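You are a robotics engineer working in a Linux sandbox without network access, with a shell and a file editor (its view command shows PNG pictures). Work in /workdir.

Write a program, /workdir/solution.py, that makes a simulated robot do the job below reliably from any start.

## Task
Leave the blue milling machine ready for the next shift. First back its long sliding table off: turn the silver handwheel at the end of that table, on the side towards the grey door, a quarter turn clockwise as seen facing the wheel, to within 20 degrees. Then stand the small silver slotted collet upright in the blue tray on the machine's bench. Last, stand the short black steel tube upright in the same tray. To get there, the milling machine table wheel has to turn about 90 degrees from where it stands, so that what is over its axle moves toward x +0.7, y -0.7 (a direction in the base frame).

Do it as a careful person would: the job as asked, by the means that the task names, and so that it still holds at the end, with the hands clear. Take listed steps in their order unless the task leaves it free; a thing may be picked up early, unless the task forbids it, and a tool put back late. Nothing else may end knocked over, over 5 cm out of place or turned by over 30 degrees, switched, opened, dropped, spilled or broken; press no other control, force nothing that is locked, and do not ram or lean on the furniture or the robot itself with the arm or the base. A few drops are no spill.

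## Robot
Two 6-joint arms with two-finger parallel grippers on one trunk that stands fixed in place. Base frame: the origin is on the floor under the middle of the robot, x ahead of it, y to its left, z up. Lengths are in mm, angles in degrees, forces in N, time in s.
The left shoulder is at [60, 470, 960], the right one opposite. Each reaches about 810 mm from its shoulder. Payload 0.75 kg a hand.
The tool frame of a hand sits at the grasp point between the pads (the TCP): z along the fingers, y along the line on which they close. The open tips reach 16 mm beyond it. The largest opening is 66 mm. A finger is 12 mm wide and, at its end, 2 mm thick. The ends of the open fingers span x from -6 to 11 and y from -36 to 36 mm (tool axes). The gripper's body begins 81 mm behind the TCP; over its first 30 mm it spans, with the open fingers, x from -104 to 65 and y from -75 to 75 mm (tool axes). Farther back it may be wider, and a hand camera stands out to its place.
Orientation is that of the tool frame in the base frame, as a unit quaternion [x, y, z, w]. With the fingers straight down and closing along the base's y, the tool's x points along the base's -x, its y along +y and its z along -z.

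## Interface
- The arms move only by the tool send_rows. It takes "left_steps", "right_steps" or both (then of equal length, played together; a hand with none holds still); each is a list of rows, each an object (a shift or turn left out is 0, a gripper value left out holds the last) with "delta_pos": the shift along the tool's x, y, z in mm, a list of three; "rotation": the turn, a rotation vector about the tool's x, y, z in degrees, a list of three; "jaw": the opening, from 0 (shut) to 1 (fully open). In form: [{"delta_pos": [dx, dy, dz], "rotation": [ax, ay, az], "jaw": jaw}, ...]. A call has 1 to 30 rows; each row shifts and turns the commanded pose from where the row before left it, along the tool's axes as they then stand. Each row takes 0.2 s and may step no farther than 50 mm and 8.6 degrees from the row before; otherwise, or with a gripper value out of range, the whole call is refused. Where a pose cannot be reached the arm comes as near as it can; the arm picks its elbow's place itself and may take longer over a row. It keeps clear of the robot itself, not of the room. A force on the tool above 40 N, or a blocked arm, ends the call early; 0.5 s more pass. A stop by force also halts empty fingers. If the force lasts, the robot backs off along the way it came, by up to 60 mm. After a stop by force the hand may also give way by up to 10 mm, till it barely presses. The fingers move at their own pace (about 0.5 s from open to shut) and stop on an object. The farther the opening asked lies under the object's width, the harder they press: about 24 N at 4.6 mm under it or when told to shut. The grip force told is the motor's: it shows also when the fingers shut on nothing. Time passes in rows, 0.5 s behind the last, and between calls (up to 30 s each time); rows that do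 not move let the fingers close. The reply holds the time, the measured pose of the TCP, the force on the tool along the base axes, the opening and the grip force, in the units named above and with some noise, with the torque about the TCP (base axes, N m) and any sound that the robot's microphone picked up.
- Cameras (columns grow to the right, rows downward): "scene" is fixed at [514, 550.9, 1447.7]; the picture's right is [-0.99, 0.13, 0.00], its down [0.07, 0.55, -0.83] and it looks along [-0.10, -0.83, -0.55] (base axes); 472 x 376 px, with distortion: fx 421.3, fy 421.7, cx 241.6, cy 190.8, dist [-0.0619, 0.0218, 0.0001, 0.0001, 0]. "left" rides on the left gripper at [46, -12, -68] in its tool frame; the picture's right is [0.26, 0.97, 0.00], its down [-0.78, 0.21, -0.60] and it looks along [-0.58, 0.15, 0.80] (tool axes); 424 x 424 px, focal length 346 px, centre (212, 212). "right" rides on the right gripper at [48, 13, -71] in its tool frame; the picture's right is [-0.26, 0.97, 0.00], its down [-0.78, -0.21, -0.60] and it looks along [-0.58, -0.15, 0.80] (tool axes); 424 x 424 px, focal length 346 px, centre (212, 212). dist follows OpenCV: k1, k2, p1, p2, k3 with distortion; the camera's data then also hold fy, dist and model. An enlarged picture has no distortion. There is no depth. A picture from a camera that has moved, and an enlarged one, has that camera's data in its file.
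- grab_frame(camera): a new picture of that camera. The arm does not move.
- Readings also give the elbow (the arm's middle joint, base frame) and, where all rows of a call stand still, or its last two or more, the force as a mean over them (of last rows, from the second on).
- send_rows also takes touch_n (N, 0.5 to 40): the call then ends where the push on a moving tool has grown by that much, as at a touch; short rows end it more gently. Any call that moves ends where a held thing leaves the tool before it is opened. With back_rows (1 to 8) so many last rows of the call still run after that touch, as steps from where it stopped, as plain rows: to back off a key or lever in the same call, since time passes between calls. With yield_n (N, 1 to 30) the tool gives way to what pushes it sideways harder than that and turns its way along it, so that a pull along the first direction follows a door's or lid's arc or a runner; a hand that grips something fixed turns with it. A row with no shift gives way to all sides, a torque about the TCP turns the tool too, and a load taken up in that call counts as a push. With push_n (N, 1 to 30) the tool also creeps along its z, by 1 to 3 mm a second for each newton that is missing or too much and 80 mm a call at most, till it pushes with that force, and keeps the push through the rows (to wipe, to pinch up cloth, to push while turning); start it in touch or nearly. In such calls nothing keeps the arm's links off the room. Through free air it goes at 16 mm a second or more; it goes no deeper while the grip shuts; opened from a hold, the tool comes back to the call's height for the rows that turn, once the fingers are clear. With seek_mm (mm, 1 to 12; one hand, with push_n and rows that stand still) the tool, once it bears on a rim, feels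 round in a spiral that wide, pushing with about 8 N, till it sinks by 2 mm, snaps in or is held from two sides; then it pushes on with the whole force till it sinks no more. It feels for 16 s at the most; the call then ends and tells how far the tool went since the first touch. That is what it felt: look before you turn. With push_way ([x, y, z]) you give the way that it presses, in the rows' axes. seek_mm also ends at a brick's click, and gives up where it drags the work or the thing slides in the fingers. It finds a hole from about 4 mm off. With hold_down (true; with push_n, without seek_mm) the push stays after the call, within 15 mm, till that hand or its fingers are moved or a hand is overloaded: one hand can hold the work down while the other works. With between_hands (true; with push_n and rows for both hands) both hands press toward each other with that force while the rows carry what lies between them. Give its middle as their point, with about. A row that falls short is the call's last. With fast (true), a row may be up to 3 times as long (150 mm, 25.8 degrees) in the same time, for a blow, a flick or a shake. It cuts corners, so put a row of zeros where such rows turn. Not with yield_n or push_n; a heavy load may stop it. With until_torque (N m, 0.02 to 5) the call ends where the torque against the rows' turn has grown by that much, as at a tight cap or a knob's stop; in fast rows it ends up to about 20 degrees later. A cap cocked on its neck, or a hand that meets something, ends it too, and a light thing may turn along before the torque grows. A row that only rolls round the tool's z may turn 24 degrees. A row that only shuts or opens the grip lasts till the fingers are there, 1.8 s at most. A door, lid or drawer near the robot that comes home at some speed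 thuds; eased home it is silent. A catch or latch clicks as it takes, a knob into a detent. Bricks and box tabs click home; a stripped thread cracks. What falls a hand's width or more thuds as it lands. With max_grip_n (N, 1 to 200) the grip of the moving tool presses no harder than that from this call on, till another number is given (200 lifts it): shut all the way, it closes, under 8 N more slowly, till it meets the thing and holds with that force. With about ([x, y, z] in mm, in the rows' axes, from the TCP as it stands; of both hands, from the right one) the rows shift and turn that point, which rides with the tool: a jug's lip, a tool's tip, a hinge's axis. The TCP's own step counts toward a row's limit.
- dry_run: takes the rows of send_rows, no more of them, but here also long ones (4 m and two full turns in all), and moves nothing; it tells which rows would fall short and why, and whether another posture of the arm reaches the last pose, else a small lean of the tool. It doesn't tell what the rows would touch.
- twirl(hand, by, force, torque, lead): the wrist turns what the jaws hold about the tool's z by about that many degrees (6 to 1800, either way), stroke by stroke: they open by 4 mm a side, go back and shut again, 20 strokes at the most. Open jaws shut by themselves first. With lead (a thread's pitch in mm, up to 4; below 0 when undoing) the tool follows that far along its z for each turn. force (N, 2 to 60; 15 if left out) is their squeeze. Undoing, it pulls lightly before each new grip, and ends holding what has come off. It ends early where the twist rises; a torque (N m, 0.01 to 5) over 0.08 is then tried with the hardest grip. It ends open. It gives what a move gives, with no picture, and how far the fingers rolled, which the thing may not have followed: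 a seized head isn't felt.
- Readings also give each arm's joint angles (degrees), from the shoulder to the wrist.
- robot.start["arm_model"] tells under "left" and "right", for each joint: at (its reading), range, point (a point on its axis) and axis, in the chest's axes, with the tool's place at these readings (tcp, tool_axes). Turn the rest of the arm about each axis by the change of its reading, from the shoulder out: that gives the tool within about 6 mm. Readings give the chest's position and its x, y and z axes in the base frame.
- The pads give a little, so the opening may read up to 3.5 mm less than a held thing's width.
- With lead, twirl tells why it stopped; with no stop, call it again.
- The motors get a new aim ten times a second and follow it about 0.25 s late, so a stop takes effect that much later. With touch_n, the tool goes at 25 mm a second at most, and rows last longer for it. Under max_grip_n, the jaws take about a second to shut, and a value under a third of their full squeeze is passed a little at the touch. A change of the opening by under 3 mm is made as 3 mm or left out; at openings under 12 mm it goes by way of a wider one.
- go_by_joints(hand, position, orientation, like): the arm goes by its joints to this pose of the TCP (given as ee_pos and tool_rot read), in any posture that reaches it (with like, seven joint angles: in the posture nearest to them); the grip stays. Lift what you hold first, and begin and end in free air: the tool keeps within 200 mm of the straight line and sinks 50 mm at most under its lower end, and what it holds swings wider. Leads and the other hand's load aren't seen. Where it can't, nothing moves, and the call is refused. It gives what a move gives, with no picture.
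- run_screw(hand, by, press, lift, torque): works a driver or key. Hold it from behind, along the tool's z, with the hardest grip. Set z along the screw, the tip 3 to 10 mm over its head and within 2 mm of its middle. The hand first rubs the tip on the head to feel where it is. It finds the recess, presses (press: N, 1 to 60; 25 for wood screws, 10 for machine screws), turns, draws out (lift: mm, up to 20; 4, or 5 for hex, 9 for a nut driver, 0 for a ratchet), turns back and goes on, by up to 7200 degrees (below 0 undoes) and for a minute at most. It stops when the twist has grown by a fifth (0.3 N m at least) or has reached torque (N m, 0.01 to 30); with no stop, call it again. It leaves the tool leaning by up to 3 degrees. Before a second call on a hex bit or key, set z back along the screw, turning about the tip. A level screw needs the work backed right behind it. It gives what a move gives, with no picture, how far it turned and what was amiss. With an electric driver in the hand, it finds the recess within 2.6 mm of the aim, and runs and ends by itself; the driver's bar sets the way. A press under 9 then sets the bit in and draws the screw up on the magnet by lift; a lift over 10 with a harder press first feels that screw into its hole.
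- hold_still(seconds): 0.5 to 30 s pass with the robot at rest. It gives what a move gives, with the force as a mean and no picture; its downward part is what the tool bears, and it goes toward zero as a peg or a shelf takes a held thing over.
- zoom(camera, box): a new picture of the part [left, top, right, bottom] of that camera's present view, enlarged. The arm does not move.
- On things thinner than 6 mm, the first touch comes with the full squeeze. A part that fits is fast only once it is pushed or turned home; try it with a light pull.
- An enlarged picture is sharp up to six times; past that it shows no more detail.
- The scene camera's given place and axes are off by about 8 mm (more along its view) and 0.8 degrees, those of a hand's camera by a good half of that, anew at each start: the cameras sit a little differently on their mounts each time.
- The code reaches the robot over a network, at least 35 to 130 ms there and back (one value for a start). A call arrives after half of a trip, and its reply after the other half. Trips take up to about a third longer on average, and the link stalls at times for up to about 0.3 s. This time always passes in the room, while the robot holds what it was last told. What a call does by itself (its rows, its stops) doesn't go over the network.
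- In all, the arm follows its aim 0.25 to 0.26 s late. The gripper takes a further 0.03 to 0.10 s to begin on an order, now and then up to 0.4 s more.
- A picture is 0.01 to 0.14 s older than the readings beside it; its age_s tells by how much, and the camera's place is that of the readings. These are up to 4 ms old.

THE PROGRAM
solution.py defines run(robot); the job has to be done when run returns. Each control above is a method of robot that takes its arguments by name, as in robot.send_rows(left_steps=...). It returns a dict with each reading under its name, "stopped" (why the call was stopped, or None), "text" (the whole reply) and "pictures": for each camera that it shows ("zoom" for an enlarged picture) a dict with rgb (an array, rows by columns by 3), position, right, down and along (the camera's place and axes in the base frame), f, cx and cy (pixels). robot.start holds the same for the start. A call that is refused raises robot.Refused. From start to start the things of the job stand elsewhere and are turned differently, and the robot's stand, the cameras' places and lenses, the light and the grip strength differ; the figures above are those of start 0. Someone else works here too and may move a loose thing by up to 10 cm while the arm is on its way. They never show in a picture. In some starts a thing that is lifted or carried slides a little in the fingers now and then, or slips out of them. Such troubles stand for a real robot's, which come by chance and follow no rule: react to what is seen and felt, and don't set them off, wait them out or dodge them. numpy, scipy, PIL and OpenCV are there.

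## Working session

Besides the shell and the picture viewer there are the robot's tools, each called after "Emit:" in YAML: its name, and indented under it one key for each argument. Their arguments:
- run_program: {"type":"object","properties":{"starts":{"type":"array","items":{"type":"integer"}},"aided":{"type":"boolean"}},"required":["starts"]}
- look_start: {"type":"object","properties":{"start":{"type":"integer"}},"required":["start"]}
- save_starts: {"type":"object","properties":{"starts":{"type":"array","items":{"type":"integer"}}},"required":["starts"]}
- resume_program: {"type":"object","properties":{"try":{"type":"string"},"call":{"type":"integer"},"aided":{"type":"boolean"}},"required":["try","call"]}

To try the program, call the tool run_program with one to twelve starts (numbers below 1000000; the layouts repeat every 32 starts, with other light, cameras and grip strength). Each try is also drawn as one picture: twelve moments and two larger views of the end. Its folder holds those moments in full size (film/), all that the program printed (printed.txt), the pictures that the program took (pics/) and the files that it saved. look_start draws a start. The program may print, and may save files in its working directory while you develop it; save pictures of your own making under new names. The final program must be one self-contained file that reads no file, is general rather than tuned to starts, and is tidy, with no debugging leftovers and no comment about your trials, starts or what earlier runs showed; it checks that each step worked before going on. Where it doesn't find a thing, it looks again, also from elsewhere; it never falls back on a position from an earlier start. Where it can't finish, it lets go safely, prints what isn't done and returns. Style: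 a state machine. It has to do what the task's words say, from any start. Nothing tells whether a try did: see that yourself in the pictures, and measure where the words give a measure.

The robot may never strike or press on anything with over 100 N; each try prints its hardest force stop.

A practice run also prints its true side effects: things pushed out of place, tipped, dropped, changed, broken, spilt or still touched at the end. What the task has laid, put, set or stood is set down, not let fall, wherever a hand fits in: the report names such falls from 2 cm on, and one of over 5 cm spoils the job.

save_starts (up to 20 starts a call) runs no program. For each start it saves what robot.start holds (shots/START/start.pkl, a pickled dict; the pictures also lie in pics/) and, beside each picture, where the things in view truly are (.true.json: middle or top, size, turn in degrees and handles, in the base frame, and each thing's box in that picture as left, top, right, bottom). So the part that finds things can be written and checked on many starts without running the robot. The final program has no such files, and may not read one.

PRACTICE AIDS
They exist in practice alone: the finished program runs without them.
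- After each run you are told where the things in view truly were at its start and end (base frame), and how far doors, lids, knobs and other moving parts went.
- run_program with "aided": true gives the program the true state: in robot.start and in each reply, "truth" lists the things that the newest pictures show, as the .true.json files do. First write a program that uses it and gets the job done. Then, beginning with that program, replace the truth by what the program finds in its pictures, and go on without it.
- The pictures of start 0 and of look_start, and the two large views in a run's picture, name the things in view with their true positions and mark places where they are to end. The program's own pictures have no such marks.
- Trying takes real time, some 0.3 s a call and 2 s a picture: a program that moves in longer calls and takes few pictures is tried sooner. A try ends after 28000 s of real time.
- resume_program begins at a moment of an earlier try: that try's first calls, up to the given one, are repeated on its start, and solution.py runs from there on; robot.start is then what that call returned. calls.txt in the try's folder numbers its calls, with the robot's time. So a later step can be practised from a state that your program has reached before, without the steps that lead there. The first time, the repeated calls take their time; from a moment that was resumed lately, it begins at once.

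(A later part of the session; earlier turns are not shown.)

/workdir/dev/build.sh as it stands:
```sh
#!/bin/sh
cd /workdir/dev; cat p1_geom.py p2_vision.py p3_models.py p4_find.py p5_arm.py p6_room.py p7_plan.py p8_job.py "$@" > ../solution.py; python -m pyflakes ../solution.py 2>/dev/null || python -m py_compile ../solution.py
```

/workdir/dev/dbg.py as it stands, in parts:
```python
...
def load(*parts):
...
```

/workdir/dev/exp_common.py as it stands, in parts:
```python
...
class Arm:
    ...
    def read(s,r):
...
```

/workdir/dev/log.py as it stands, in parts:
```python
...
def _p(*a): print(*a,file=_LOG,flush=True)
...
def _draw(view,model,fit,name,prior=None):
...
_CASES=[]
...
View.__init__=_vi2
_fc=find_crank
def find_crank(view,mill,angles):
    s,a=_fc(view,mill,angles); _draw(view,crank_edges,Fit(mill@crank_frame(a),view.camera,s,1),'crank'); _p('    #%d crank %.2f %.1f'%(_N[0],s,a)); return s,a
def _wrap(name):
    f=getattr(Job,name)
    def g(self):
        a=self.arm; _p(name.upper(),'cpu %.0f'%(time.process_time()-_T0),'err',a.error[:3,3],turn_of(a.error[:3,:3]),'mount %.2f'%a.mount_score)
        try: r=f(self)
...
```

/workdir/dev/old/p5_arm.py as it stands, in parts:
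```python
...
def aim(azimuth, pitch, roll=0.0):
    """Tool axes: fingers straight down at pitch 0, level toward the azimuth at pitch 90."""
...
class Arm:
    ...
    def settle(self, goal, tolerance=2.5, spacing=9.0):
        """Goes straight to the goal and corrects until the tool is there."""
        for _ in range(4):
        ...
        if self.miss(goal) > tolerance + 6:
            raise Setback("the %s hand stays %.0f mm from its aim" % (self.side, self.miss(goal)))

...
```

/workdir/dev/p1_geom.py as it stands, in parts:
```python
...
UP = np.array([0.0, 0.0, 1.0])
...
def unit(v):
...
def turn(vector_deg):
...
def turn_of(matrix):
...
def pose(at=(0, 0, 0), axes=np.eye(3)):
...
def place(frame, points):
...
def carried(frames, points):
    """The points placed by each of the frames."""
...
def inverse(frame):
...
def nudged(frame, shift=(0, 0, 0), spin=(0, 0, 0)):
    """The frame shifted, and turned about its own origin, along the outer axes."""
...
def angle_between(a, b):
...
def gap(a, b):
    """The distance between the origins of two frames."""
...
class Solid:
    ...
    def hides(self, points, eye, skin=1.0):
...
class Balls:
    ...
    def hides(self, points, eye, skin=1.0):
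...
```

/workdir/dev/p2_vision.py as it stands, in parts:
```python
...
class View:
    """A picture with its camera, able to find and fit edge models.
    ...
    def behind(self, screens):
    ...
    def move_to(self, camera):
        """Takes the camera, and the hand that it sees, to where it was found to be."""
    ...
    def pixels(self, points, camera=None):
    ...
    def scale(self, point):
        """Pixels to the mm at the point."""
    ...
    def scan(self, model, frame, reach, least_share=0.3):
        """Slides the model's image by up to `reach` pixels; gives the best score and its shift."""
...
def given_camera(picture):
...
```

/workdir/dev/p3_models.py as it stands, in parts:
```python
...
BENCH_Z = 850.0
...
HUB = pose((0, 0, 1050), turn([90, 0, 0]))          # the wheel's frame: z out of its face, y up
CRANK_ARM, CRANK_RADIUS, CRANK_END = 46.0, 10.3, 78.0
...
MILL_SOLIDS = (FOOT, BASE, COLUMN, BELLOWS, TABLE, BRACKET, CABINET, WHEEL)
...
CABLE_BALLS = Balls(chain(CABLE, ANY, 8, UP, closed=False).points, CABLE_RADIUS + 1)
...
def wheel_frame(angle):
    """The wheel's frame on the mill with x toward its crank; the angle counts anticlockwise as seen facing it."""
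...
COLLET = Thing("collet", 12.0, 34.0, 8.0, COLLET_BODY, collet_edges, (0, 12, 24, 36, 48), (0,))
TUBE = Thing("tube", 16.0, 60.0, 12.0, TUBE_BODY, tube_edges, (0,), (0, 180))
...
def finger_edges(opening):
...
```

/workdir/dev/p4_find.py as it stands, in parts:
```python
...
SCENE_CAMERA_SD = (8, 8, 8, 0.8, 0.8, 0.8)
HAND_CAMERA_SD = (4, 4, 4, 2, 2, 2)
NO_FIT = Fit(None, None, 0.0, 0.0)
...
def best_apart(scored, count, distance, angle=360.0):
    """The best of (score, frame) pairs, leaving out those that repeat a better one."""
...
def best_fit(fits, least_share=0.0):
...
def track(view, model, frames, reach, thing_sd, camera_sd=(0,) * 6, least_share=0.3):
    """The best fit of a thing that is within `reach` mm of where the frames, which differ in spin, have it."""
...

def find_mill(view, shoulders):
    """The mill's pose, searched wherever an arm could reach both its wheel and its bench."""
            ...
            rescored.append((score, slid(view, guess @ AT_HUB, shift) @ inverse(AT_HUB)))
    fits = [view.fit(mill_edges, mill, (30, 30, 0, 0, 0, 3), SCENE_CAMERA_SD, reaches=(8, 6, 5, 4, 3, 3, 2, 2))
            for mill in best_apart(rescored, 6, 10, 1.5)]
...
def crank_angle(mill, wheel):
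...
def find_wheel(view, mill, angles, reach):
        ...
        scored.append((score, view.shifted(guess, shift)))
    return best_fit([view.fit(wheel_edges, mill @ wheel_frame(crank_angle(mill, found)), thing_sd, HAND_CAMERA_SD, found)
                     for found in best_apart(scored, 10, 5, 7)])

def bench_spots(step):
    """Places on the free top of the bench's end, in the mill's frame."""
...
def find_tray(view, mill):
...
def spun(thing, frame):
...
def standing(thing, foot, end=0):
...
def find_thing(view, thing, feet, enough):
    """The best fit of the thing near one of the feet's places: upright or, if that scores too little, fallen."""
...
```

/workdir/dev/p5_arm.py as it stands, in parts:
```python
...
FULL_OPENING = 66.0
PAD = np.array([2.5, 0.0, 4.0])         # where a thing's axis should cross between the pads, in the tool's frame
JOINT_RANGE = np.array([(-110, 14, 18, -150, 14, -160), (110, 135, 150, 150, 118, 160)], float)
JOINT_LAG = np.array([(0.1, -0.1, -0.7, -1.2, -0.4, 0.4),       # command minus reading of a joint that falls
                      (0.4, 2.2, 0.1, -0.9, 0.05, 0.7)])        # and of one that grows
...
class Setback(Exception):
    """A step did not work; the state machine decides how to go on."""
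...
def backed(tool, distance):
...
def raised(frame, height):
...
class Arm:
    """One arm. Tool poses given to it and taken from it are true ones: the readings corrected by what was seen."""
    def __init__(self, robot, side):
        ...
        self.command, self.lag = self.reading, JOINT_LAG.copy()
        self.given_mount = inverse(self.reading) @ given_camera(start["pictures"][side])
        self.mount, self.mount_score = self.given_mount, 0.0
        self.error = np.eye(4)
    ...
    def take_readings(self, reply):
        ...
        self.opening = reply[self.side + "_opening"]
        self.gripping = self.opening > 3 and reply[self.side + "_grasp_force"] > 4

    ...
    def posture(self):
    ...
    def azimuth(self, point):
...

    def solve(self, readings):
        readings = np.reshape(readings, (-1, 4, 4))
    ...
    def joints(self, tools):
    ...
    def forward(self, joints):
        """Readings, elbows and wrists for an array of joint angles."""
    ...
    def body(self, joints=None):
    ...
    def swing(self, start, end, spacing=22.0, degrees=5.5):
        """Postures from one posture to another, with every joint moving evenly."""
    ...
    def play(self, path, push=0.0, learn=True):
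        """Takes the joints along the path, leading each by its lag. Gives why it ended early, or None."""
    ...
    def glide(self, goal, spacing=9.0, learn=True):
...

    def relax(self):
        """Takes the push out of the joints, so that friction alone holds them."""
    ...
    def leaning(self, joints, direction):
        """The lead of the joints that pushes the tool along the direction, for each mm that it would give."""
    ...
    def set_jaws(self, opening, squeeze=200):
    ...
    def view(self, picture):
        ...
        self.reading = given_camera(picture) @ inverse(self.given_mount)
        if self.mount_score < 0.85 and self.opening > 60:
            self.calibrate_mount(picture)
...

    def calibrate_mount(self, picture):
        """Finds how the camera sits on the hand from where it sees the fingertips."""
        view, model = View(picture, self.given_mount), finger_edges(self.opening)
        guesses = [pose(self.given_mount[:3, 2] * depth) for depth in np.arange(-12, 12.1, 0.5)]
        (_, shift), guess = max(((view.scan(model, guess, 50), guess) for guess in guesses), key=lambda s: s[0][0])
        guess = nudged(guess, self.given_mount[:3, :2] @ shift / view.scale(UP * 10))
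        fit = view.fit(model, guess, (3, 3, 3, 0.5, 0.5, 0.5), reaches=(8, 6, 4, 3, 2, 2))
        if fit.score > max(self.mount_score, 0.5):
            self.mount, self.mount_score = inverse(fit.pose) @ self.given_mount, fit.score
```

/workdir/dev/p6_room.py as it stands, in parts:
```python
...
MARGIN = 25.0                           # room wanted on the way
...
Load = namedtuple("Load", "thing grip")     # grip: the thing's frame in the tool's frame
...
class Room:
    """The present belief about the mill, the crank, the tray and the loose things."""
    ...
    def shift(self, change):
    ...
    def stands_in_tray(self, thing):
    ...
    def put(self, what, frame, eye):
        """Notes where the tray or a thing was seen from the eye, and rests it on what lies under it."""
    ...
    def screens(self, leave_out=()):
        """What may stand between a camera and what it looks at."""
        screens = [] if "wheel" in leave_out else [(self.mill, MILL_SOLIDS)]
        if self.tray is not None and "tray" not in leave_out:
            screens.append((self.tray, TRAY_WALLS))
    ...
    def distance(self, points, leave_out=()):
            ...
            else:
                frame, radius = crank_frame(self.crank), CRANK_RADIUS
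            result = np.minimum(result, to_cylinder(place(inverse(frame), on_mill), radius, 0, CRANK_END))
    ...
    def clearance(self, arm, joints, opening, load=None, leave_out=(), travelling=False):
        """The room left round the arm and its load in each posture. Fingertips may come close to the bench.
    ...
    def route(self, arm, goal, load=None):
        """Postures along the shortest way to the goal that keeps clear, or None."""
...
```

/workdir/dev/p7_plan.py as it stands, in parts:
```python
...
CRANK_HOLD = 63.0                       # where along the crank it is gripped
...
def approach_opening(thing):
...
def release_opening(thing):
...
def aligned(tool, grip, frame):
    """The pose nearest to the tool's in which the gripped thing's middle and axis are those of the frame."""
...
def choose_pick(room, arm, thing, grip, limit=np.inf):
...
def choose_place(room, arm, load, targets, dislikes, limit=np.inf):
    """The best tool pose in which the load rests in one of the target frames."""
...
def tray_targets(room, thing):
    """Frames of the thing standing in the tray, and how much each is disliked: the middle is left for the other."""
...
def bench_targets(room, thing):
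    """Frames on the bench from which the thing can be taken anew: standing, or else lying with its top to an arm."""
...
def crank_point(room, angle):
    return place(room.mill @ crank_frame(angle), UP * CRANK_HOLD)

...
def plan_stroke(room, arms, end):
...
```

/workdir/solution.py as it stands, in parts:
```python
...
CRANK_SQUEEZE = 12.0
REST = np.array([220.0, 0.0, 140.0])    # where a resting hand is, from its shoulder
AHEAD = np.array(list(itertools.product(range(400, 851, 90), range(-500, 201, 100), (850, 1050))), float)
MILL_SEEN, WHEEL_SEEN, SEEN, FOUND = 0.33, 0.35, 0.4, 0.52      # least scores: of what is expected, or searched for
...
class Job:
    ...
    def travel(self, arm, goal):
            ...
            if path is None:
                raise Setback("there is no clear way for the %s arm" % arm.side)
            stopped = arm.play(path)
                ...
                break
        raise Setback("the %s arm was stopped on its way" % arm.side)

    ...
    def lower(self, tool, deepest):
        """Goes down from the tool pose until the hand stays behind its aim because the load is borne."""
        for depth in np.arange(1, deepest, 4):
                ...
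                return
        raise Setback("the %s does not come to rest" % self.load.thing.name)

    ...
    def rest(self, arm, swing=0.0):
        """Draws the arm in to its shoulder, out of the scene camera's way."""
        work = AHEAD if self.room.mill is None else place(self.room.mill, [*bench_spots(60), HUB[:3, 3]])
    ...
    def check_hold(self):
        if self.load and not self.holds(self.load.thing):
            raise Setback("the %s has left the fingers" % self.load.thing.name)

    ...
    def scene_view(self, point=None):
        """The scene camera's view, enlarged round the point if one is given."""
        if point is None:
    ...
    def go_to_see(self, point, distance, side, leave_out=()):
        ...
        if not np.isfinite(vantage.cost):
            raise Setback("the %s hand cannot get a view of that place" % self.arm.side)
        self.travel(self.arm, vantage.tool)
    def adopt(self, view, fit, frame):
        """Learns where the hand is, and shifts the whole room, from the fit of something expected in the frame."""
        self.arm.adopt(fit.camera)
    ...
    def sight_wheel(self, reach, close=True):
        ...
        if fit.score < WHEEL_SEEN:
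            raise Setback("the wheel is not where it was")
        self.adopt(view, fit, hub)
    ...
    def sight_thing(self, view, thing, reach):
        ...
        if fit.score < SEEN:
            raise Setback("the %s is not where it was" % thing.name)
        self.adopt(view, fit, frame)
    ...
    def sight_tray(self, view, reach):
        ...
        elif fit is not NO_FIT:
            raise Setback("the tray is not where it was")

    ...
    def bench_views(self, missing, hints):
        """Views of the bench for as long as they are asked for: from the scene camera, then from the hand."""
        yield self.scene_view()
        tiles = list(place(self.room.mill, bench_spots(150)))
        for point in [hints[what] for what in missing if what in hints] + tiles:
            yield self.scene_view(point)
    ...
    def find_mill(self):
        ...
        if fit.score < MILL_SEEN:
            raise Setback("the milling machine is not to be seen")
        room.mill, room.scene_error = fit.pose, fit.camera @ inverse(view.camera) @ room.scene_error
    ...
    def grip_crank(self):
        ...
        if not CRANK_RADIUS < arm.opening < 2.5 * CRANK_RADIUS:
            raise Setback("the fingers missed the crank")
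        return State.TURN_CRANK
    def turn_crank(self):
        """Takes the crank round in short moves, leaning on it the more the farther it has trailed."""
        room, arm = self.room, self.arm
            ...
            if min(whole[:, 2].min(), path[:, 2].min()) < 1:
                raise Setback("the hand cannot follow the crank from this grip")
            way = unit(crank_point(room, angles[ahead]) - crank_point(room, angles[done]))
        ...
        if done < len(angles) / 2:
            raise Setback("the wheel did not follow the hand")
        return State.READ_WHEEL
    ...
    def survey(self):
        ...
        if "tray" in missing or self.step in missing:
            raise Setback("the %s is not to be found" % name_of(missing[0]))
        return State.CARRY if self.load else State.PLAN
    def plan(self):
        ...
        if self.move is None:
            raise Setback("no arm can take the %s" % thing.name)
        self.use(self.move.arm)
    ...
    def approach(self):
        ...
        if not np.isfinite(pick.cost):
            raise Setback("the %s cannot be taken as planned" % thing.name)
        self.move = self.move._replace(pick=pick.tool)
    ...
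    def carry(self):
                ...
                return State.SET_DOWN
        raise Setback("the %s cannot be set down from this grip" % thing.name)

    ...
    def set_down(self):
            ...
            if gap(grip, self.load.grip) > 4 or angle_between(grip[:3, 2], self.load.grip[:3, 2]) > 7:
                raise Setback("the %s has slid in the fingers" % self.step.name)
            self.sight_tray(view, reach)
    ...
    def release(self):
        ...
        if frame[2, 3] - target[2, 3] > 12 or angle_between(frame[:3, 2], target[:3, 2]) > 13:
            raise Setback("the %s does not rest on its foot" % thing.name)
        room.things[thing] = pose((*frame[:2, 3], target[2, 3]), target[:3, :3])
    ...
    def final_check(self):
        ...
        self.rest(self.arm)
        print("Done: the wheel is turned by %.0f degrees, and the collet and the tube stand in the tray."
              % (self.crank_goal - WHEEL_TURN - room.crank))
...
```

```bash
cd /workdir/dev; python - <<'E'
def sub(f,a,b):
    s=open(f).read(); assert s.count(a)==1,(f,a,s.count(a)); open(f,'w').write(s.replace(a,b))
sub('p4_find.py','''    return best_fit([view.fit(wheel_edges, mill @ wheel_frame(crank_angle(mill, found)), thing_sd, HAND_CAMERA_SD, found)
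                     for found in best_apart(scored, 10, 5, 7)])''','''    return best_fit(view.fit(wheel_edges, mill @ wheel_frame(crank_angle(mill, found)), thing_sd, HAND_CAMERA_SD, found)
                    for found in best_apart(scored, 10, 5, 7))''')
# arm
sub('p5_arm.py','self.mount, self.mount_score = self.given_mount, 0.0','self.mount, self.finger_pictures = self.given_mount, []')
sub('p5_arm.py','self.gripping = self.opening > 3 and','self.gripping = self.opening > 5 and')
sub('p5_arm.py','if self.mount_score < 0.85 and self.opening > 60:','if len(self.finger_pictures) < 6 and self.opening > FULL_OPENING - 1.5:')
s=open('p5_arm.py').read(); a=s.index('    def calibrate_mount')
s=s[:a]+'''    def calibrate_mount(self, picture):
        """Finds how the camera sits on the hand from where it sees the fingertips.

        Only the fingers stay dark in all pictures, so the brightest of them, pixel by pixel, shows their outline.
        """
        self.finger_pictures.append(picture["rgb"].max(2, keepdims=True))
        brightest = np.max(self.finger_pictures, axis=0)
        outline = np.maximum(brightest, 0.55 * np.median(brightest)).repeat(3, axis=2)
        view, model = View({**picture, "rgb": outline}, self.given_mount), finger_edges(self.opening)
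        guesses = [pose(self.given_mount[:3, 2] * depth) for depth in np.arange(-22, 22, 0.7)]
        (_, shift), guess = max(((view.scan(model, guess, 70), guess) for guess in guesses), key=lambda s: s[0][0])
        guess = nudged(guess, self.given_mount[:3, :2] @ shift / view.scale(place(guess, UP * 10)))
        fit = view.fit(model, guess, (3, 3, 3, 0.5, 0.5, 0.5), reaches=(8, 6, 4, 3, 2, 2))
        if fit.score > 0.5:
            self.mount = inverse(fit.pose) @ self.given_mount
'''
open('p5_arm.py','w').write(s)
sub('p5_arm.py','''    def relax(self):''','''    def forget_lag(self):
        """Drops what was learnt about the joints' lag, which is wrong if the hand was held up."""
        self.lag = JOINT_LAG.copy()

    def relax(self):''')
# room
sub('p6_room.py','''        screens = [] if "wheel" in leave_out else [(self.mill, MILL_SOLIDS)]
''','''        screens = [] if "mill" in leave_out else [(self.mill, MILL_SOLIDS + (CABLE_BALLS,))]
''')
sub('p6_room.py','frame, radius = crank_frame(self.crank), CRANK_RADIUS','frame, radius = wheel_frame(self.crank) @ pose((CRANK_ARM, 0, 0)), CRANK_RADIUS')
sub('p7_plan.py','place(room.mill @ crank_frame(angle), UP * CRANK_HOLD)','place(room.mill @ wheel_frame(angle), (CRANK_ARM, 0, CRANK_HOLD))')
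E
grep -n '"wheel"\|"mill"' p[1-7]*.py
cat > p8_job.py <<'E'


# ---------------------------------------------------------------- the job, as a state machine

WHEEL_TURN = -90.0                      # clockwise as seen facing the wheel
WHEEL_TOLERANCE, LONGEST_STROKE = 7.0, 54.0
CRANK_SQUEEZE = 12.0
THINGS = (COLLET, TUBE)                 # in the order in which they go into the tray
STEPS = ("turn the wheel", "stand the collet in the tray", "stand the tube in the tray", "see that both stand")
REST = np.array([220.0, 0.0, 140.0])    # where a resting hand is, from its shoulder
AHEAD = np.array(list(itertools.product(range(400, 851, 90), range(-500, 201, 100), (850, 1050))), float)
MILL_SEEN, SEEN, FOUND = 0.33, 0.4, 0.52    # least scores: of the mill, of what is expected, of what is searched for
MOST_SETBACKS = 8                       # for one step of the job

State = enum.Enum("State", "PARK FIND_MILL READ_WHEEL GRIP_CRANK TURN_CRANK SURVEY PLAN APPROACH GRASP CARRY SET_DOWN "
                           "RELEASE CHECK FINAL_CHECK RECOVER PUT_ASIDE PUT_DOWN WITHDRAW REPORT DONE")
WAY_OUT = {State.PUT_ASIDE: State.PUT_DOWN, State.PUT_DOWN: State.REPORT, State.WITHDRAW: State.REPORT}


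class Job:
    """Each state is the method of its name and returns the next state.

    A Setback leads to RECOVER, and after too many of them to PUT_ASIDE, which begins the way out.
    """

    def __init__(self, robot):
        self.robot = robot
        self.arms = [Arm(robot, "right"), Arm(robot, "left")]
        self.arm = self.arms[0]
        self.room = Room(self.arms)
        self.overview = View(robot.start["pictures"]["scene"])
        self.step = 0                   # how many of the STEPS are done
        self.setbacks = Counter()
        self.in_doubt = False           # whether what is in the tray has to be looked at again
        self.crank_start = self.stroke_end = self.move = self.load = self.target = None

    def run(self):
        state = State.PARK
        while state is not State.DONE:
            try:
                state = getattr(self, state.name.lower())()
            except (Setback, self.robot.Refused) as trouble:
                print("%s: %s" % (state.name, trouble))
                self.setbacks[self.step] += 1
                state = WAY_OUT.get(state, State.RECOVER if self.tries <= MOST_SETBACKS else State.PUT_ASIDE)

    @property
    def tries(self):
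        return self.setbacks[self.step]

    @property
    def thing(self):
        return THINGS[self.step - 1]

    # ---- moving

    def use(self, arm):
        if arm is not self.arm:
            self.rest(self.arm)
            self.arm = arm

    def travel(self, arm, goal):
        for _ in range(4):
            if gap(arm.tool, goal) < 8 and np.linalg.norm(turn_of(goal[:3, :3].T @ arm.tool[:3, :3])) < 3:
                return
            if self.room.mill is None:
                path = arm.swing(arm.posture, arm.joints(goal)[0])
            else:
                path = self.room.route(arm, goal, self.load if arm is self.arm else None)
            if path is None:
                raise Setback("there is no clear way for the %s arm" % arm.side)
            stopped = arm.play(path)
            self.check_hold()
            if not stopped:
                return
            if arm.posture[2] > 45:
                break
        raise Setback("the %s arm was stopped on its way" % arm.side)

    def settle(self, goal, tolerance):
        """Goes straight to the goal and corrects until the tool is there."""
        for _ in range(4):
            if gap(self.arm.tool, goal) < tolerance:
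                return
            self.arm.glide(goal)
            self.check_hold()
        if gap(self.arm.tool, goal) > tolerance + 6:
            raise Setback("the %s hand stays %.0f mm from its aim" % (self.arm.side, gap(self.arm.tool, goal)))

    def lower(self, tool, deepest):
        """Goes down from the tool pose until the hand stays behind its aim because the load is borne."""
        for depth in np.arange(1, deepest, 4):
            goal = raised(tool, -depth)
            stopped = self.arm.glide(goal, 4, learn=False)
            self.check_hold()
            if not stopped and depth > 1 and self.arm.tool[2, 3] - goal[2, 3] > 5:
                return
        raise Setback("the %s does not come to rest" % self.load.thing.name)

    def let_go(self, opening):
        """Opens the fingers that far if they grip something, draws them back unless they are clear, and opens them."""
        arm, self.load = self.arm, None
        if arm.gripping:
            arm.relax()
            arm.set_jaws(opening)
        if self.room.clearance(arm, arm.posture[None], FULL_OPENING, travelling=True)[0] < MARGIN:
            self.settle(backed(arm.tool, 65), 10)
        if arm.opening < FULL_OPENING - 3:
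            arm.set_jaws(FULL_OPENING)

    def rest(self, arm):
        """Draws the arm in to its shoulder, out of the scene camera's way."""
        work = AHEAD if self.room.mill is None else place(self.room.mill, [*bench_spots(60), HUB[:3, 3]])
        tools = [arm.drawn_in(azimuth, 0) for azimuth in (arm.first_azimuth, arm.first_azimuth / 2, 0)]
        hidden = [arm.body(arm.joints(tool)).hides(work, self.overview.camera[:3, 3]).mean() for tool in tools]
        self.travel(arm, tools[np.argmin(np.round(hidden, 1))])

    def check_hold(self):
        if self.load and not self.arm.gripping:
            thing, self.load = self.load.thing, None
            self.room.things[thing] = standing(thing, np.r_[self.arm.tool[:2, 3], BENCH_Z])
            raise Setback("the %s has left the fingers" % thing.name)

    # ---- looking

    def scene_view(self, point=None):
        """The scene camera's view, enlarged round the point if one is given."""
        if point is None:
            picture = self.robot.grab_frame(camera="scene")["pictures"]["scene"]
        else:
            size, seen_at = self.overview.size, place(inverse(self.room.scene_error), point)
            half = size / size[1] * min(110 * self.overview.scale(seen_at), size[1] / 4)
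            middle = np.clip(self.overview.pixels(seen_at), half, size - half)
            box = [int(round(edge)) for edge in (*(middle - half), *(middle + half))]
            picture = self.robot.zoom(camera="scene", box=box)["pictures"]["zoom"]
        arms = [(np.eye(4), [arm.body() for arm in self.arms])]
        return View(picture, self.room.scene_error @ given_camera(picture), arms)

    def hand_view(self):
        return self.arm.view(self.arm.picture())

    def vantage(self, arm, point, distance, side, leave_out=()):
        """Where to look at the point from; after each setback it is another place."""
        elsewhere = turn(UP * 110 * self.tries) @ [0.4 * (self.tries > 0), 0, 0]
        return choose_vantage(self.room, arm, point, distance, unit(side) + elsewhere, self.load, leave_out)

    def go_to_see(self, point, distance, side, leave_out=()):
        vantage = self.vantage(self.arm, point, distance, side, leave_out)
        if not np.isfinite(vantage.cost):
            raise Setback("the %s hand cannot get a view of that place" % self.arm.side)
        self.travel(self.arm, vantage.tool)

    def adopt(self, view, fit, frame):
        """Learns where the hand is, and shifts the whole room, from the fit of something expected in the frame."""
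        self.arm.adopt(fit.camera)
        view.move_to(fit.camera)
        self.room.shift(pose((fit.pose - frame)[:3, 3]))

    def sight_wheel(self, reach, span):
        """Finds the wheel again, and its crank within `span` degrees of where it was."""
        room, view = self.room, self.hand_view()
        last = room.crank or 0.0
        fit = find_wheel(view, room.mill, last + np.arange(-span, span + 1, 5), reach)
        if fit.score < SEEN:
            raise Setback("the wheel is not where it was")
        room.crank = last + (crank_angle(room.mill, fit.pose) - last + 180) % 360 - 180
        self.adopt(view, fit, room.mill @ HUB)

    def sight_thing(self, view, thing, reach):
        frame = self.room.things[thing]
        fallen = 4 * (abs(frame[2, 2]) < 0.9)
        fit = track(view.behind(self.room.screens([thing])), thing.edges, spun(thing, frame), reach,
                    (reach / 4, reach / 4, 0, fallen, fallen, 6), HAND_CAMERA_SD)
        if fit.score < SEEN:
            raise Setback("the %s is not where it was" % thing.name)
        self.adopt(view, fit, frame)
        self.room.things[thing] = fit.pose

    def sight_tray(self, view, reach):
        """The fit of the tray in the hand's view; only a good one is taken over."""
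        fit = track(view.behind(self.room.screens(["tray"])), tray_edges, [self.room.tray], reach,
                    (reach / 4, reach / 4, 0, 0, 0, 0), HAND_CAMERA_SD, 0.12)
        if fit.score >= SEEN:
            self.adopt(view, fit, self.room.tray)
        return fit

    def sight_load(self, view):
        """Measures how the thing sits in the fingers, between which it may have swung."""
        thing, tool = self.load.thing, self.arm.tool
        frames = spun(thing, tool @ self.load.grip)
        fit = track(view.behind([]), thing.edges, frames, 10, (4, 4, 4, 6, 6, 6))
        if fit.score < FOUND:
            frames = [nudged(frame, spin=tool[:3, 1] * swing) for frame in frames for swing in range(-72, 73, 12)]
            fit = best_fit([fit, track(view, thing.edges, frames, 18, (8, 8, 8, 6, 6, 6))])
        if fit.score < SEEN:
            raise Setback("the %s is not to be seen in the fingers" % thing.name)
        self.load = Load(thing, inverse(tool) @ fit.pose)
        self.room.things[thing] = fit.pose

    def sight_load_from_afar(self):
        """Learns where the hand is from where the scene camera sees its load, if it does."""
        arm, thing, frame = self.arm, self.load.thing, self.arm.tool @ self.load.grip
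        view = self.scene_view(frame[:3, 3]).behind(self.room.screens([thing]))
        fit = track(view, thing.edges, spun(thing, frame), 14, (5, 5, 3, 2, 2, 6))
        if fit.score >= FOUND:
            arm.adopt(pose((fit.pose - frame)[:3, 3]) @ arm.tool @ arm.mount)

    def bench_views(self, missing, guesses):
        """Views of the bench for as long as they are asked for: from the scene camera, then from the hand.

        They go first to the best guesses for what is still missing, and to where it was last.
        """
        def points():
            for what in list(missing):
                for frame in (guesses[what].pose, self.room.things.get(what)):
                    if what in missing and frame is not None:
                        yield frame[:3, 3]
            yield from place(self.room.mill, bench_spots(150))

        yield self.scene_view()
        yield from map(self.scene_view, points())
        for point in points():
            if np.isfinite(self.vantage(self.arm, point, 270, UP, missing).cost):
                self.go_to_see(point, 270, UP, missing)
                yield self.hand_view()

    # ---- states: getting ready

    def park(self):
        for arm in self.arms:
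            arm.view(self.robot.start["pictures"][arm.side])
            self.rest(arm)
            arm.view(arm.picture())
        return State.FIND_MILL

    def find_mill(self):
        """Looks for the mill with the scene camera; after a setback also with a hand, each time another way."""
        room, view, shoulders = self.room, self.scene_view(), [arm.shoulder for arm in self.arms]
        fit = find_mill(view, shoulders, SCENE_CAMERA_SD)
        if fit.score >= MILL_SEEN:
            room.scene_error = fit.camera @ inverse(view.camera) @ room.scene_error
        elif self.tries:
            self.use(self.arms[self.tries // 5])
            self.travel(self.arm, self.arm.drawn_in(self.arm.azimuth(AHEAD.mean(0)) + 20 * (self.tries % 3 - 1), 35))
            fit = find_mill(self.hand_view(), shoulders, HAND_CAMERA_SD)
        if fit.score < MILL_SEEN:
            raise Setback("the milling machine is not to be seen")
        room.mill = fit.pose
        return State.READ_WHEEL

    # ---- states: the wheel

    def read_wheel(self):
        """Reads the crank's angle, which counts only if it agrees with where the crank was left."""
        room, expected = self.room, self.room.crank
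        hub, front = place(room.mill, HUB[:3, 3] - [0, 30, 0]), room.mill[:3, :3] @ [-0.4, -1, 0.4]
        self.use(min(self.arms, key=lambda arm: self.vantage(arm, hub, 230, front).cost))
        self.go_to_see(hub, 230, front)
        self.sight_wheel(45, 180)
        if expected is not None and abs(room.crank - expected) > 15:
            raise Setback("the crank is not where it was")
        left = WHEEL_TURN if self.crank_start is None else self.crank_start + WHEEL_TURN - room.crank
        if abs(left) < WHEEL_TOLERANCE + self.tries:
            self.step += 1
            return State.SURVEY
        self.stroke_end = room.crank + left / np.ceil(abs(left) / LONGEST_STROKE)
        return State.GRIP_CRANK

    def grip_crank(self):
        room, expected = self.room, self.room.crank
        arm, hold = plan_stroke(room, self.arms, self.stroke_end)
        self.use(arm)
        self.travel(arm, backed(hold, 60))
        self.sight_wheel(35, 60)
        if abs(room.crank - expected) > 15:
            raise Setback("the crank is not where it was")
        if self.crank_start is None:
            self.crank_start = (room.crank + expected) / 2
        hold = plan_stroke(room, [arm], self.stroke_end)[1]
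        self.travel(arm, backed(hold, 60))
        self.settle(backed(hold, 25), 6)
        offset = (hold[:3, 3] - crank_point(room, room.crank))
        self.sight_wheel(10, 5)
        self.settle(pose(crank_point(room, room.crank) + offset, hold[:3, :3]), 3)
        arm.set_jaws(0, CRANK_SQUEEZE)
        if not CRANK_RADIUS < arm.opening < 2.5 * CRANK_RADIUS:
            raise Setback("the fingers missed the crank")
        return State.TURN_CRANK

    def turn_crank(self):
        """Takes the crank round in short moves, leaning on it the more the farther it has trailed."""
        room, arm = self.room, self.arm
        angles = np.linspace(room.crank, self.stroke_end, int(abs(self.stroke_end - room.crank) / 1.5) + 2)
        whole = crank_paths(room, arm, arm.posture[None], angles)[:, 0]
        pads = carried(arm.forward(whole)[0] @ arm.error, [PAD])[:, 0]
        done, push, brace = 0, 6.0, 0.1
        for _ in range(14):
            ahead = min(done + 8, len(angles) - 1)
            path = crank_paths(room, arm, arm.posture[None], np.linspace(angles[done], angles[ahead], 4))[1:, 0]
            if min(whole[:, 2].min(), path[:, 2].min()) < 1:
                raise Setback("the hand cannot follow the crank from this grip")
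            way = unit(crank_point(room, angles[ahead]) - crank_point(room, angles[done]))
            stopped = arm.play(path - [0, 0, brace, 0, 0, 0], push * arm.leaning(path[-1], way), learn=False)
            done = np.argmin(np.linalg.norm(pads - place(arm.tool, PAD), axis=1))
            room.crank = angles[done]
            if done >= len(angles) - 3 or not arm.gripping:
                break
            if stopped:
                brace += 0.25
            else:
                push = np.clip(push + 0.7 * (ahead - done) * np.linalg.norm(pads[1] - pads[0]), 0, 35)
        self.let_go(FULL_OPENING)
        if done < len(angles) / 2:
            raise Setback("the wheel did not follow the hand")
        return State.READ_WHEEL

    # ---- states: the loose things

    def survey(self):
        """Finds the tray, the things that are still to be moved and, when in doubt, those already in the tray."""
        room = self.room
        missing = ["tray", *([] if self.load else THINGS if self.in_doubt else THINGS[self.step - 1:])]
        guesses = dict.fromkeys(missing, NO_FIT)
        if not self.load:
            self.rest(self.arm)
        for view in self.bench_views(missing, guesses):
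            for what in list(missing):
                view.behind(room.screens(missing))
                if what == "tray":
                    fit = find_tray(view, room.mill)
                else:
                    fit = find_thing(view, what, place(room.mill, bench_spots(70)), FOUND)
                guesses[what] = best_fit([guesses[what], fit])
                if fit.score >= FOUND:
                    room.put(what, fit.pose, view.camera[:3, 3])
                    missing.remove(what)
            if not missing:
                break
        if "tray" in missing:
            raise Setback("the tray is not to be found")
        if self.load:
            return State.CARRY
        for k, thing in enumerate(THINGS):
            if thing not in missing and not room.stands_in_tray(thing):
                self.step = min(self.step, k + 1)
        self.in_doubt = bool(missing)
        if self.step > len(THINGS) and not missing:
            self.step += 1
            return State.WITHDRAW
        if self.step > len(THINGS) or self.thing in missing:
            raise Setback("the %s is not to be found" % missing[-1].name)
        return State.PLAN

    def plan(self):
        room, thing = self.room, self.thing
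        self.move = plan_move(room, thing, *tray_targets(room, thing)) \
            or plan_move(room, thing, *bench_targets(room, thing))
        if self.move is None:
            raise Setback("no arm can take the %s" % thing.name)
        self.use(self.move.arm)
        return State.APPROACH

    def pick_pose(self):
        return aligned(self.move.pick, self.move.grip, self.room.things[self.thing])

    def approach(self):
        thing, middle = self.thing, self.room.things[self.thing][:3, 3]
        self.go_to_see(middle, 200, unit(place(self.move.pick, self.arm.mount[:3, 3]) - middle) + UP, [thing])
        self.sight_thing(self.hand_view(), thing, 22 + 3 * self.tries)
        pick = choose_pick(self.room, self.arm, thing, self.move.grip)
        if not np.isfinite(pick.cost):
            raise Setback("the %s cannot be taken as planned" % thing.name)
        self.move = self.move._replace(pick=pick.tool)
        return State.GRASP

    def grasp(self):
        thing, arm = self.thing, self.arm
        self.travel(arm, backed(self.pick_pose(), 70))
        arm.set_jaws(approach_opening(thing))
        self.sight_thing(self.hand_view(), thing, 18)
        for back, tolerance in ((32, 3), (0, 2)):
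            self.settle(backed(self.pick_pose(), back), tolerance)
            self.sight_thing(self.hand_view(), thing, 8)
        self.settle(self.pick_pose(), 2.5)
        grip = inverse(arm.tool) @ self.room.things[thing]
        arm.set_jaws(0)
        if not -6 < arm.opening - 2 * thing.radius < 4:
            raise Setback("the fingers missed the middle of the %s" % thing.name)
        self.load = Load(thing, nudged(grip, (0, -grip[1, 3], 0)))
        self.settle(raised(arm.tool, 45), 10)
        return State.CARRY

    def carry(self):
        room, thing = self.room, self.thing
        self.sight_load(self.hand_view())
        for targets in (tray_targets, bench_targets):
            choice = choose_place(room, self.arm, self.load, *targets(room, thing))
            if np.isfinite(choice.cost):
                self.move = self.move._replace(place=choice.tool)
                self.target = inverse(room.mill) @ choice.tool @ self.load.grip
                self.travel(self.arm, raised(choice.tool, 55))
                return State.SET_DOWN
        raise Setback("the %s cannot be set down from this grip" % thing.name)

    def place_pose(self):
        return aligned(self.move.place, self.load.grip, self.room.mill @ self.target)

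    def set_down(self):
        room, grip = self.room, self.load.grip
        view = self.scene_view().behind(room.screens(["tray", self.thing]))
        from_afar = track(view, tray_edges, [room.tray], 5, (3, 3, 1, 0, 0, 2), least_share=0.25)
        if from_afar is not NO_FIT and (from_afar.score < SEEN or gap(from_afar.pose, room.tray) > 6):
            raise Setback("the tray is not where it was")
        for height, reach in ((28, 18), (8, 9), (0, 6)):
            view = self.hand_view()
            self.sight_load(view)
            if gap(grip, self.load.grip) > 5 or angle_between(grip[:3, 2], self.load.grip[:3, 2]) > 9:
                raise Setback("the %s has slid in the fingers" % self.thing.name)
            from_near = self.sight_tray(view, reach)
            if from_near.score < SEEN and from_near.share > 0.25 and from_afar is NO_FIT:
                raise Setback("the tray is not where it was")
            if from_near.score < SEEN and height:
                self.sight_load_from_afar()
            if height:
                self.settle(raised(self.place_pose(), height), 2.5)
        self.lower(self.place_pose(), 26)
        return State.RELEASE

    def release(self):
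        room, thing, view = self.room, self.thing, self.hand_view()
        self.sight_load(view)
        self.sight_tray(view, 6)
        frame, target = self.arm.tool @ self.load.grip, room.mill @ self.target
        if frame[2, 3] - target[2, 3] > 17 or angle_between(frame[:3, 2], target[:3, 2]) > 13:
            raise Setback("the %s does not rest on its foot" % thing.name)
        room.things[thing] = pose((*frame[:2, 3], target[2, 3]), target[:3, :3])
        self.step += 1
        self.let_go(release_opening(thing))
        return State.CHECK

    def check(self):
        """Sees whether the thing just let go of stands in the tray."""
        view, thing = self.hand_view(), THINGS[self.step - 2]
        self.sight_tray(view, 14)
        self.sight_thing(view, thing, 14)
        if not self.room.stands_in_tray(thing):
            self.step -= 1
        return State.SURVEY if self.step <= len(THINGS) else State.FINAL_CHECK

    def final_check(self):
        for thing in THINGS:
            self.go_to_see(self.room.things[thing][:3, 3], 230, UP, [thing])
            view = self.hand_view()
            self.sight_tray(view, 22)
            self.sight_thing(view, thing, 14)
            if not self.room.stands_in_tray(thing):
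                raise Setback("the %s does not stand in the tray" % thing.name)
        self.step += 1
        return State.WITHDRAW

    # ---- states: trouble, and the way out

    def recover(self):
        arm = self.arm
        arm.forget_lag()
        if self.room.mill is None:
            return State.FIND_MILL
        self.in_doubt = True
        if self.load:
            self.settle(raised(arm.tool, max(BENCH_Z + 85 - arm.tool[2, 3], 0)), 10)
        elif arm.opening < FULL_OPENING - 3:
            self.let_go(arm.opening + 16)
        return State.SURVEY if self.step else State.READ_WHEEL

    def put_aside(self):
        """Takes a load that is still held to a free place on the bench."""
        if self.load:
            choice = choose_place(self.room, self.arm, self.load, *bench_targets(self.room, self.load.thing))
            if np.isfinite(choice.cost):
                self.travel(self.arm, raised(choice.tool, 25))
        return State.PUT_DOWN

    def put_down(self):
        if self.load:
            self.lower(self.arm.tool, self.arm.tool[2, 3] - BENCH_Z + 15)
        return State.WITHDRAW

    def withdraw(self):
        if self.arm.opening < FULL_OPENING - 3:
            self.let_go(self.arm.opening + 16)
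        self.rest(self.arm)
        return State.REPORT

    def report(self):
        if self.step < len(STEPS):
            print("Not done: %s." % "; ".join(STEPS[self.step:]))
        else:
            print("Done: the wheel is turned by %.0f degrees, and the collet and the tube stand in the tray."
                  % (self.crank_start - self.room.crank))
        return State.DONE


def run(robot):
    Job(robot).run()
E
python - <<'E'
def sub(f,a,b):
    s=open(f).read(); assert s.count(a)==1,(f,a,s.count(a)); open(f,'w').write(s.replace(a,b))
sub('p8_job.py',"REST = np.array([220.0, 0.0, 140.0])    # where a resting hand is, from its shoulder\n","")
sub('p5_arm.py',"JOINT_RANGE =","REST = np.array([220.0, 0.0, 140.0])    # where a resting hand is, from its shoulder\nJOINT_RANGE =")
sub('p5_arm.py',"    def solve(self, readings):",'''    def drawn_in(self, azimuth, pitch):
        return pose(self.shoulder + turn(UP * azimuth) @ (REST + [3 * pitch, 0, 0]), aim(azimuth, pitch))

    def solve(self, readings):''')
sub('p4_find.py','def find_mill(view, shoulders):','def find_mill(view, shoulders, camera_sd):')
sub('p4_find.py','(30, 30, 0, 0, 0, 3), SCENE_CAMERA_SD,','(30, 30, 0, 0, 0, 3), camera_sd,')
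sub('p6_room.py','screens = [] if "mill" in leave_out else [(self.mill, MILL_SOLIDS + (CABLE_BALLS,))]','screens = [(self.mill, MILL_SOLIDS + (CABLE_BALLS,))]')
sub('p8_job.py','offset = (hold[:3, 3] - crank_point(room, room.crank))','offset = hold[:3, 3] - crank_point(room, room.crank)')
s=open('log.py').read()
a=s.index('_fc=find_crank'); b=s.index('def _wrap')
s=s[:a]+'''_fw=find_wheel
def find_wheel(view,mill,angles,reach):
    global track
    t=track; track=_track
    f=_fw(view,mill,angles,reach); track=t; _draw(view,wheel_edges,f,'wheel')
    _CASES.append(('wheel',_N[0],view.pic,view.camera,view.pivot,'wheel',mill,reach,f))
    if f.pose is None: _p('    #%d wheel none'%_N[0]); return f
    d=f.camera@inverse(view.camera)
    _p('    #%d wheel %.2f/%.2f angle %.1f'%(_N[0],f.score,f.share,crank_angle(mill,f.pose)),'moved',(f.pose-mill@HUB)[:3,3],'hand',place(d,view.pivot)-view.pivot,turn_of(d[:3,:3])); return f
_fm=find_mill
def find_mill(view,*a):
    f=_fm(view,*a); _draw(view,mill_edges,f,'mill'); _p('    #%d mill %.2f/%.2f'%(_N[0],f.score,f.share)); return f
_cm=Arm.calibrate_mount
def _cm2(self,p):
    _cm(self,p); _p('    mount',self.side,len(self.finger_pictures),(inverse(self.given_mount)@self.mount)[:3,3])
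Arm.calibrate_mount=_cm2
'''+s[b:]
s=s.replace(",'mount %.2f'%a.mount_score)",")")
open('log.py','w').write(s)
E
./build.sh log.py; awk 'length>120' p*.py
```

```text
p6_room.py:80:        screens = [] if "mill" in leave_out else [(self.mill, MILL_SOLIDS + (CABLE_BALLS,))]
```

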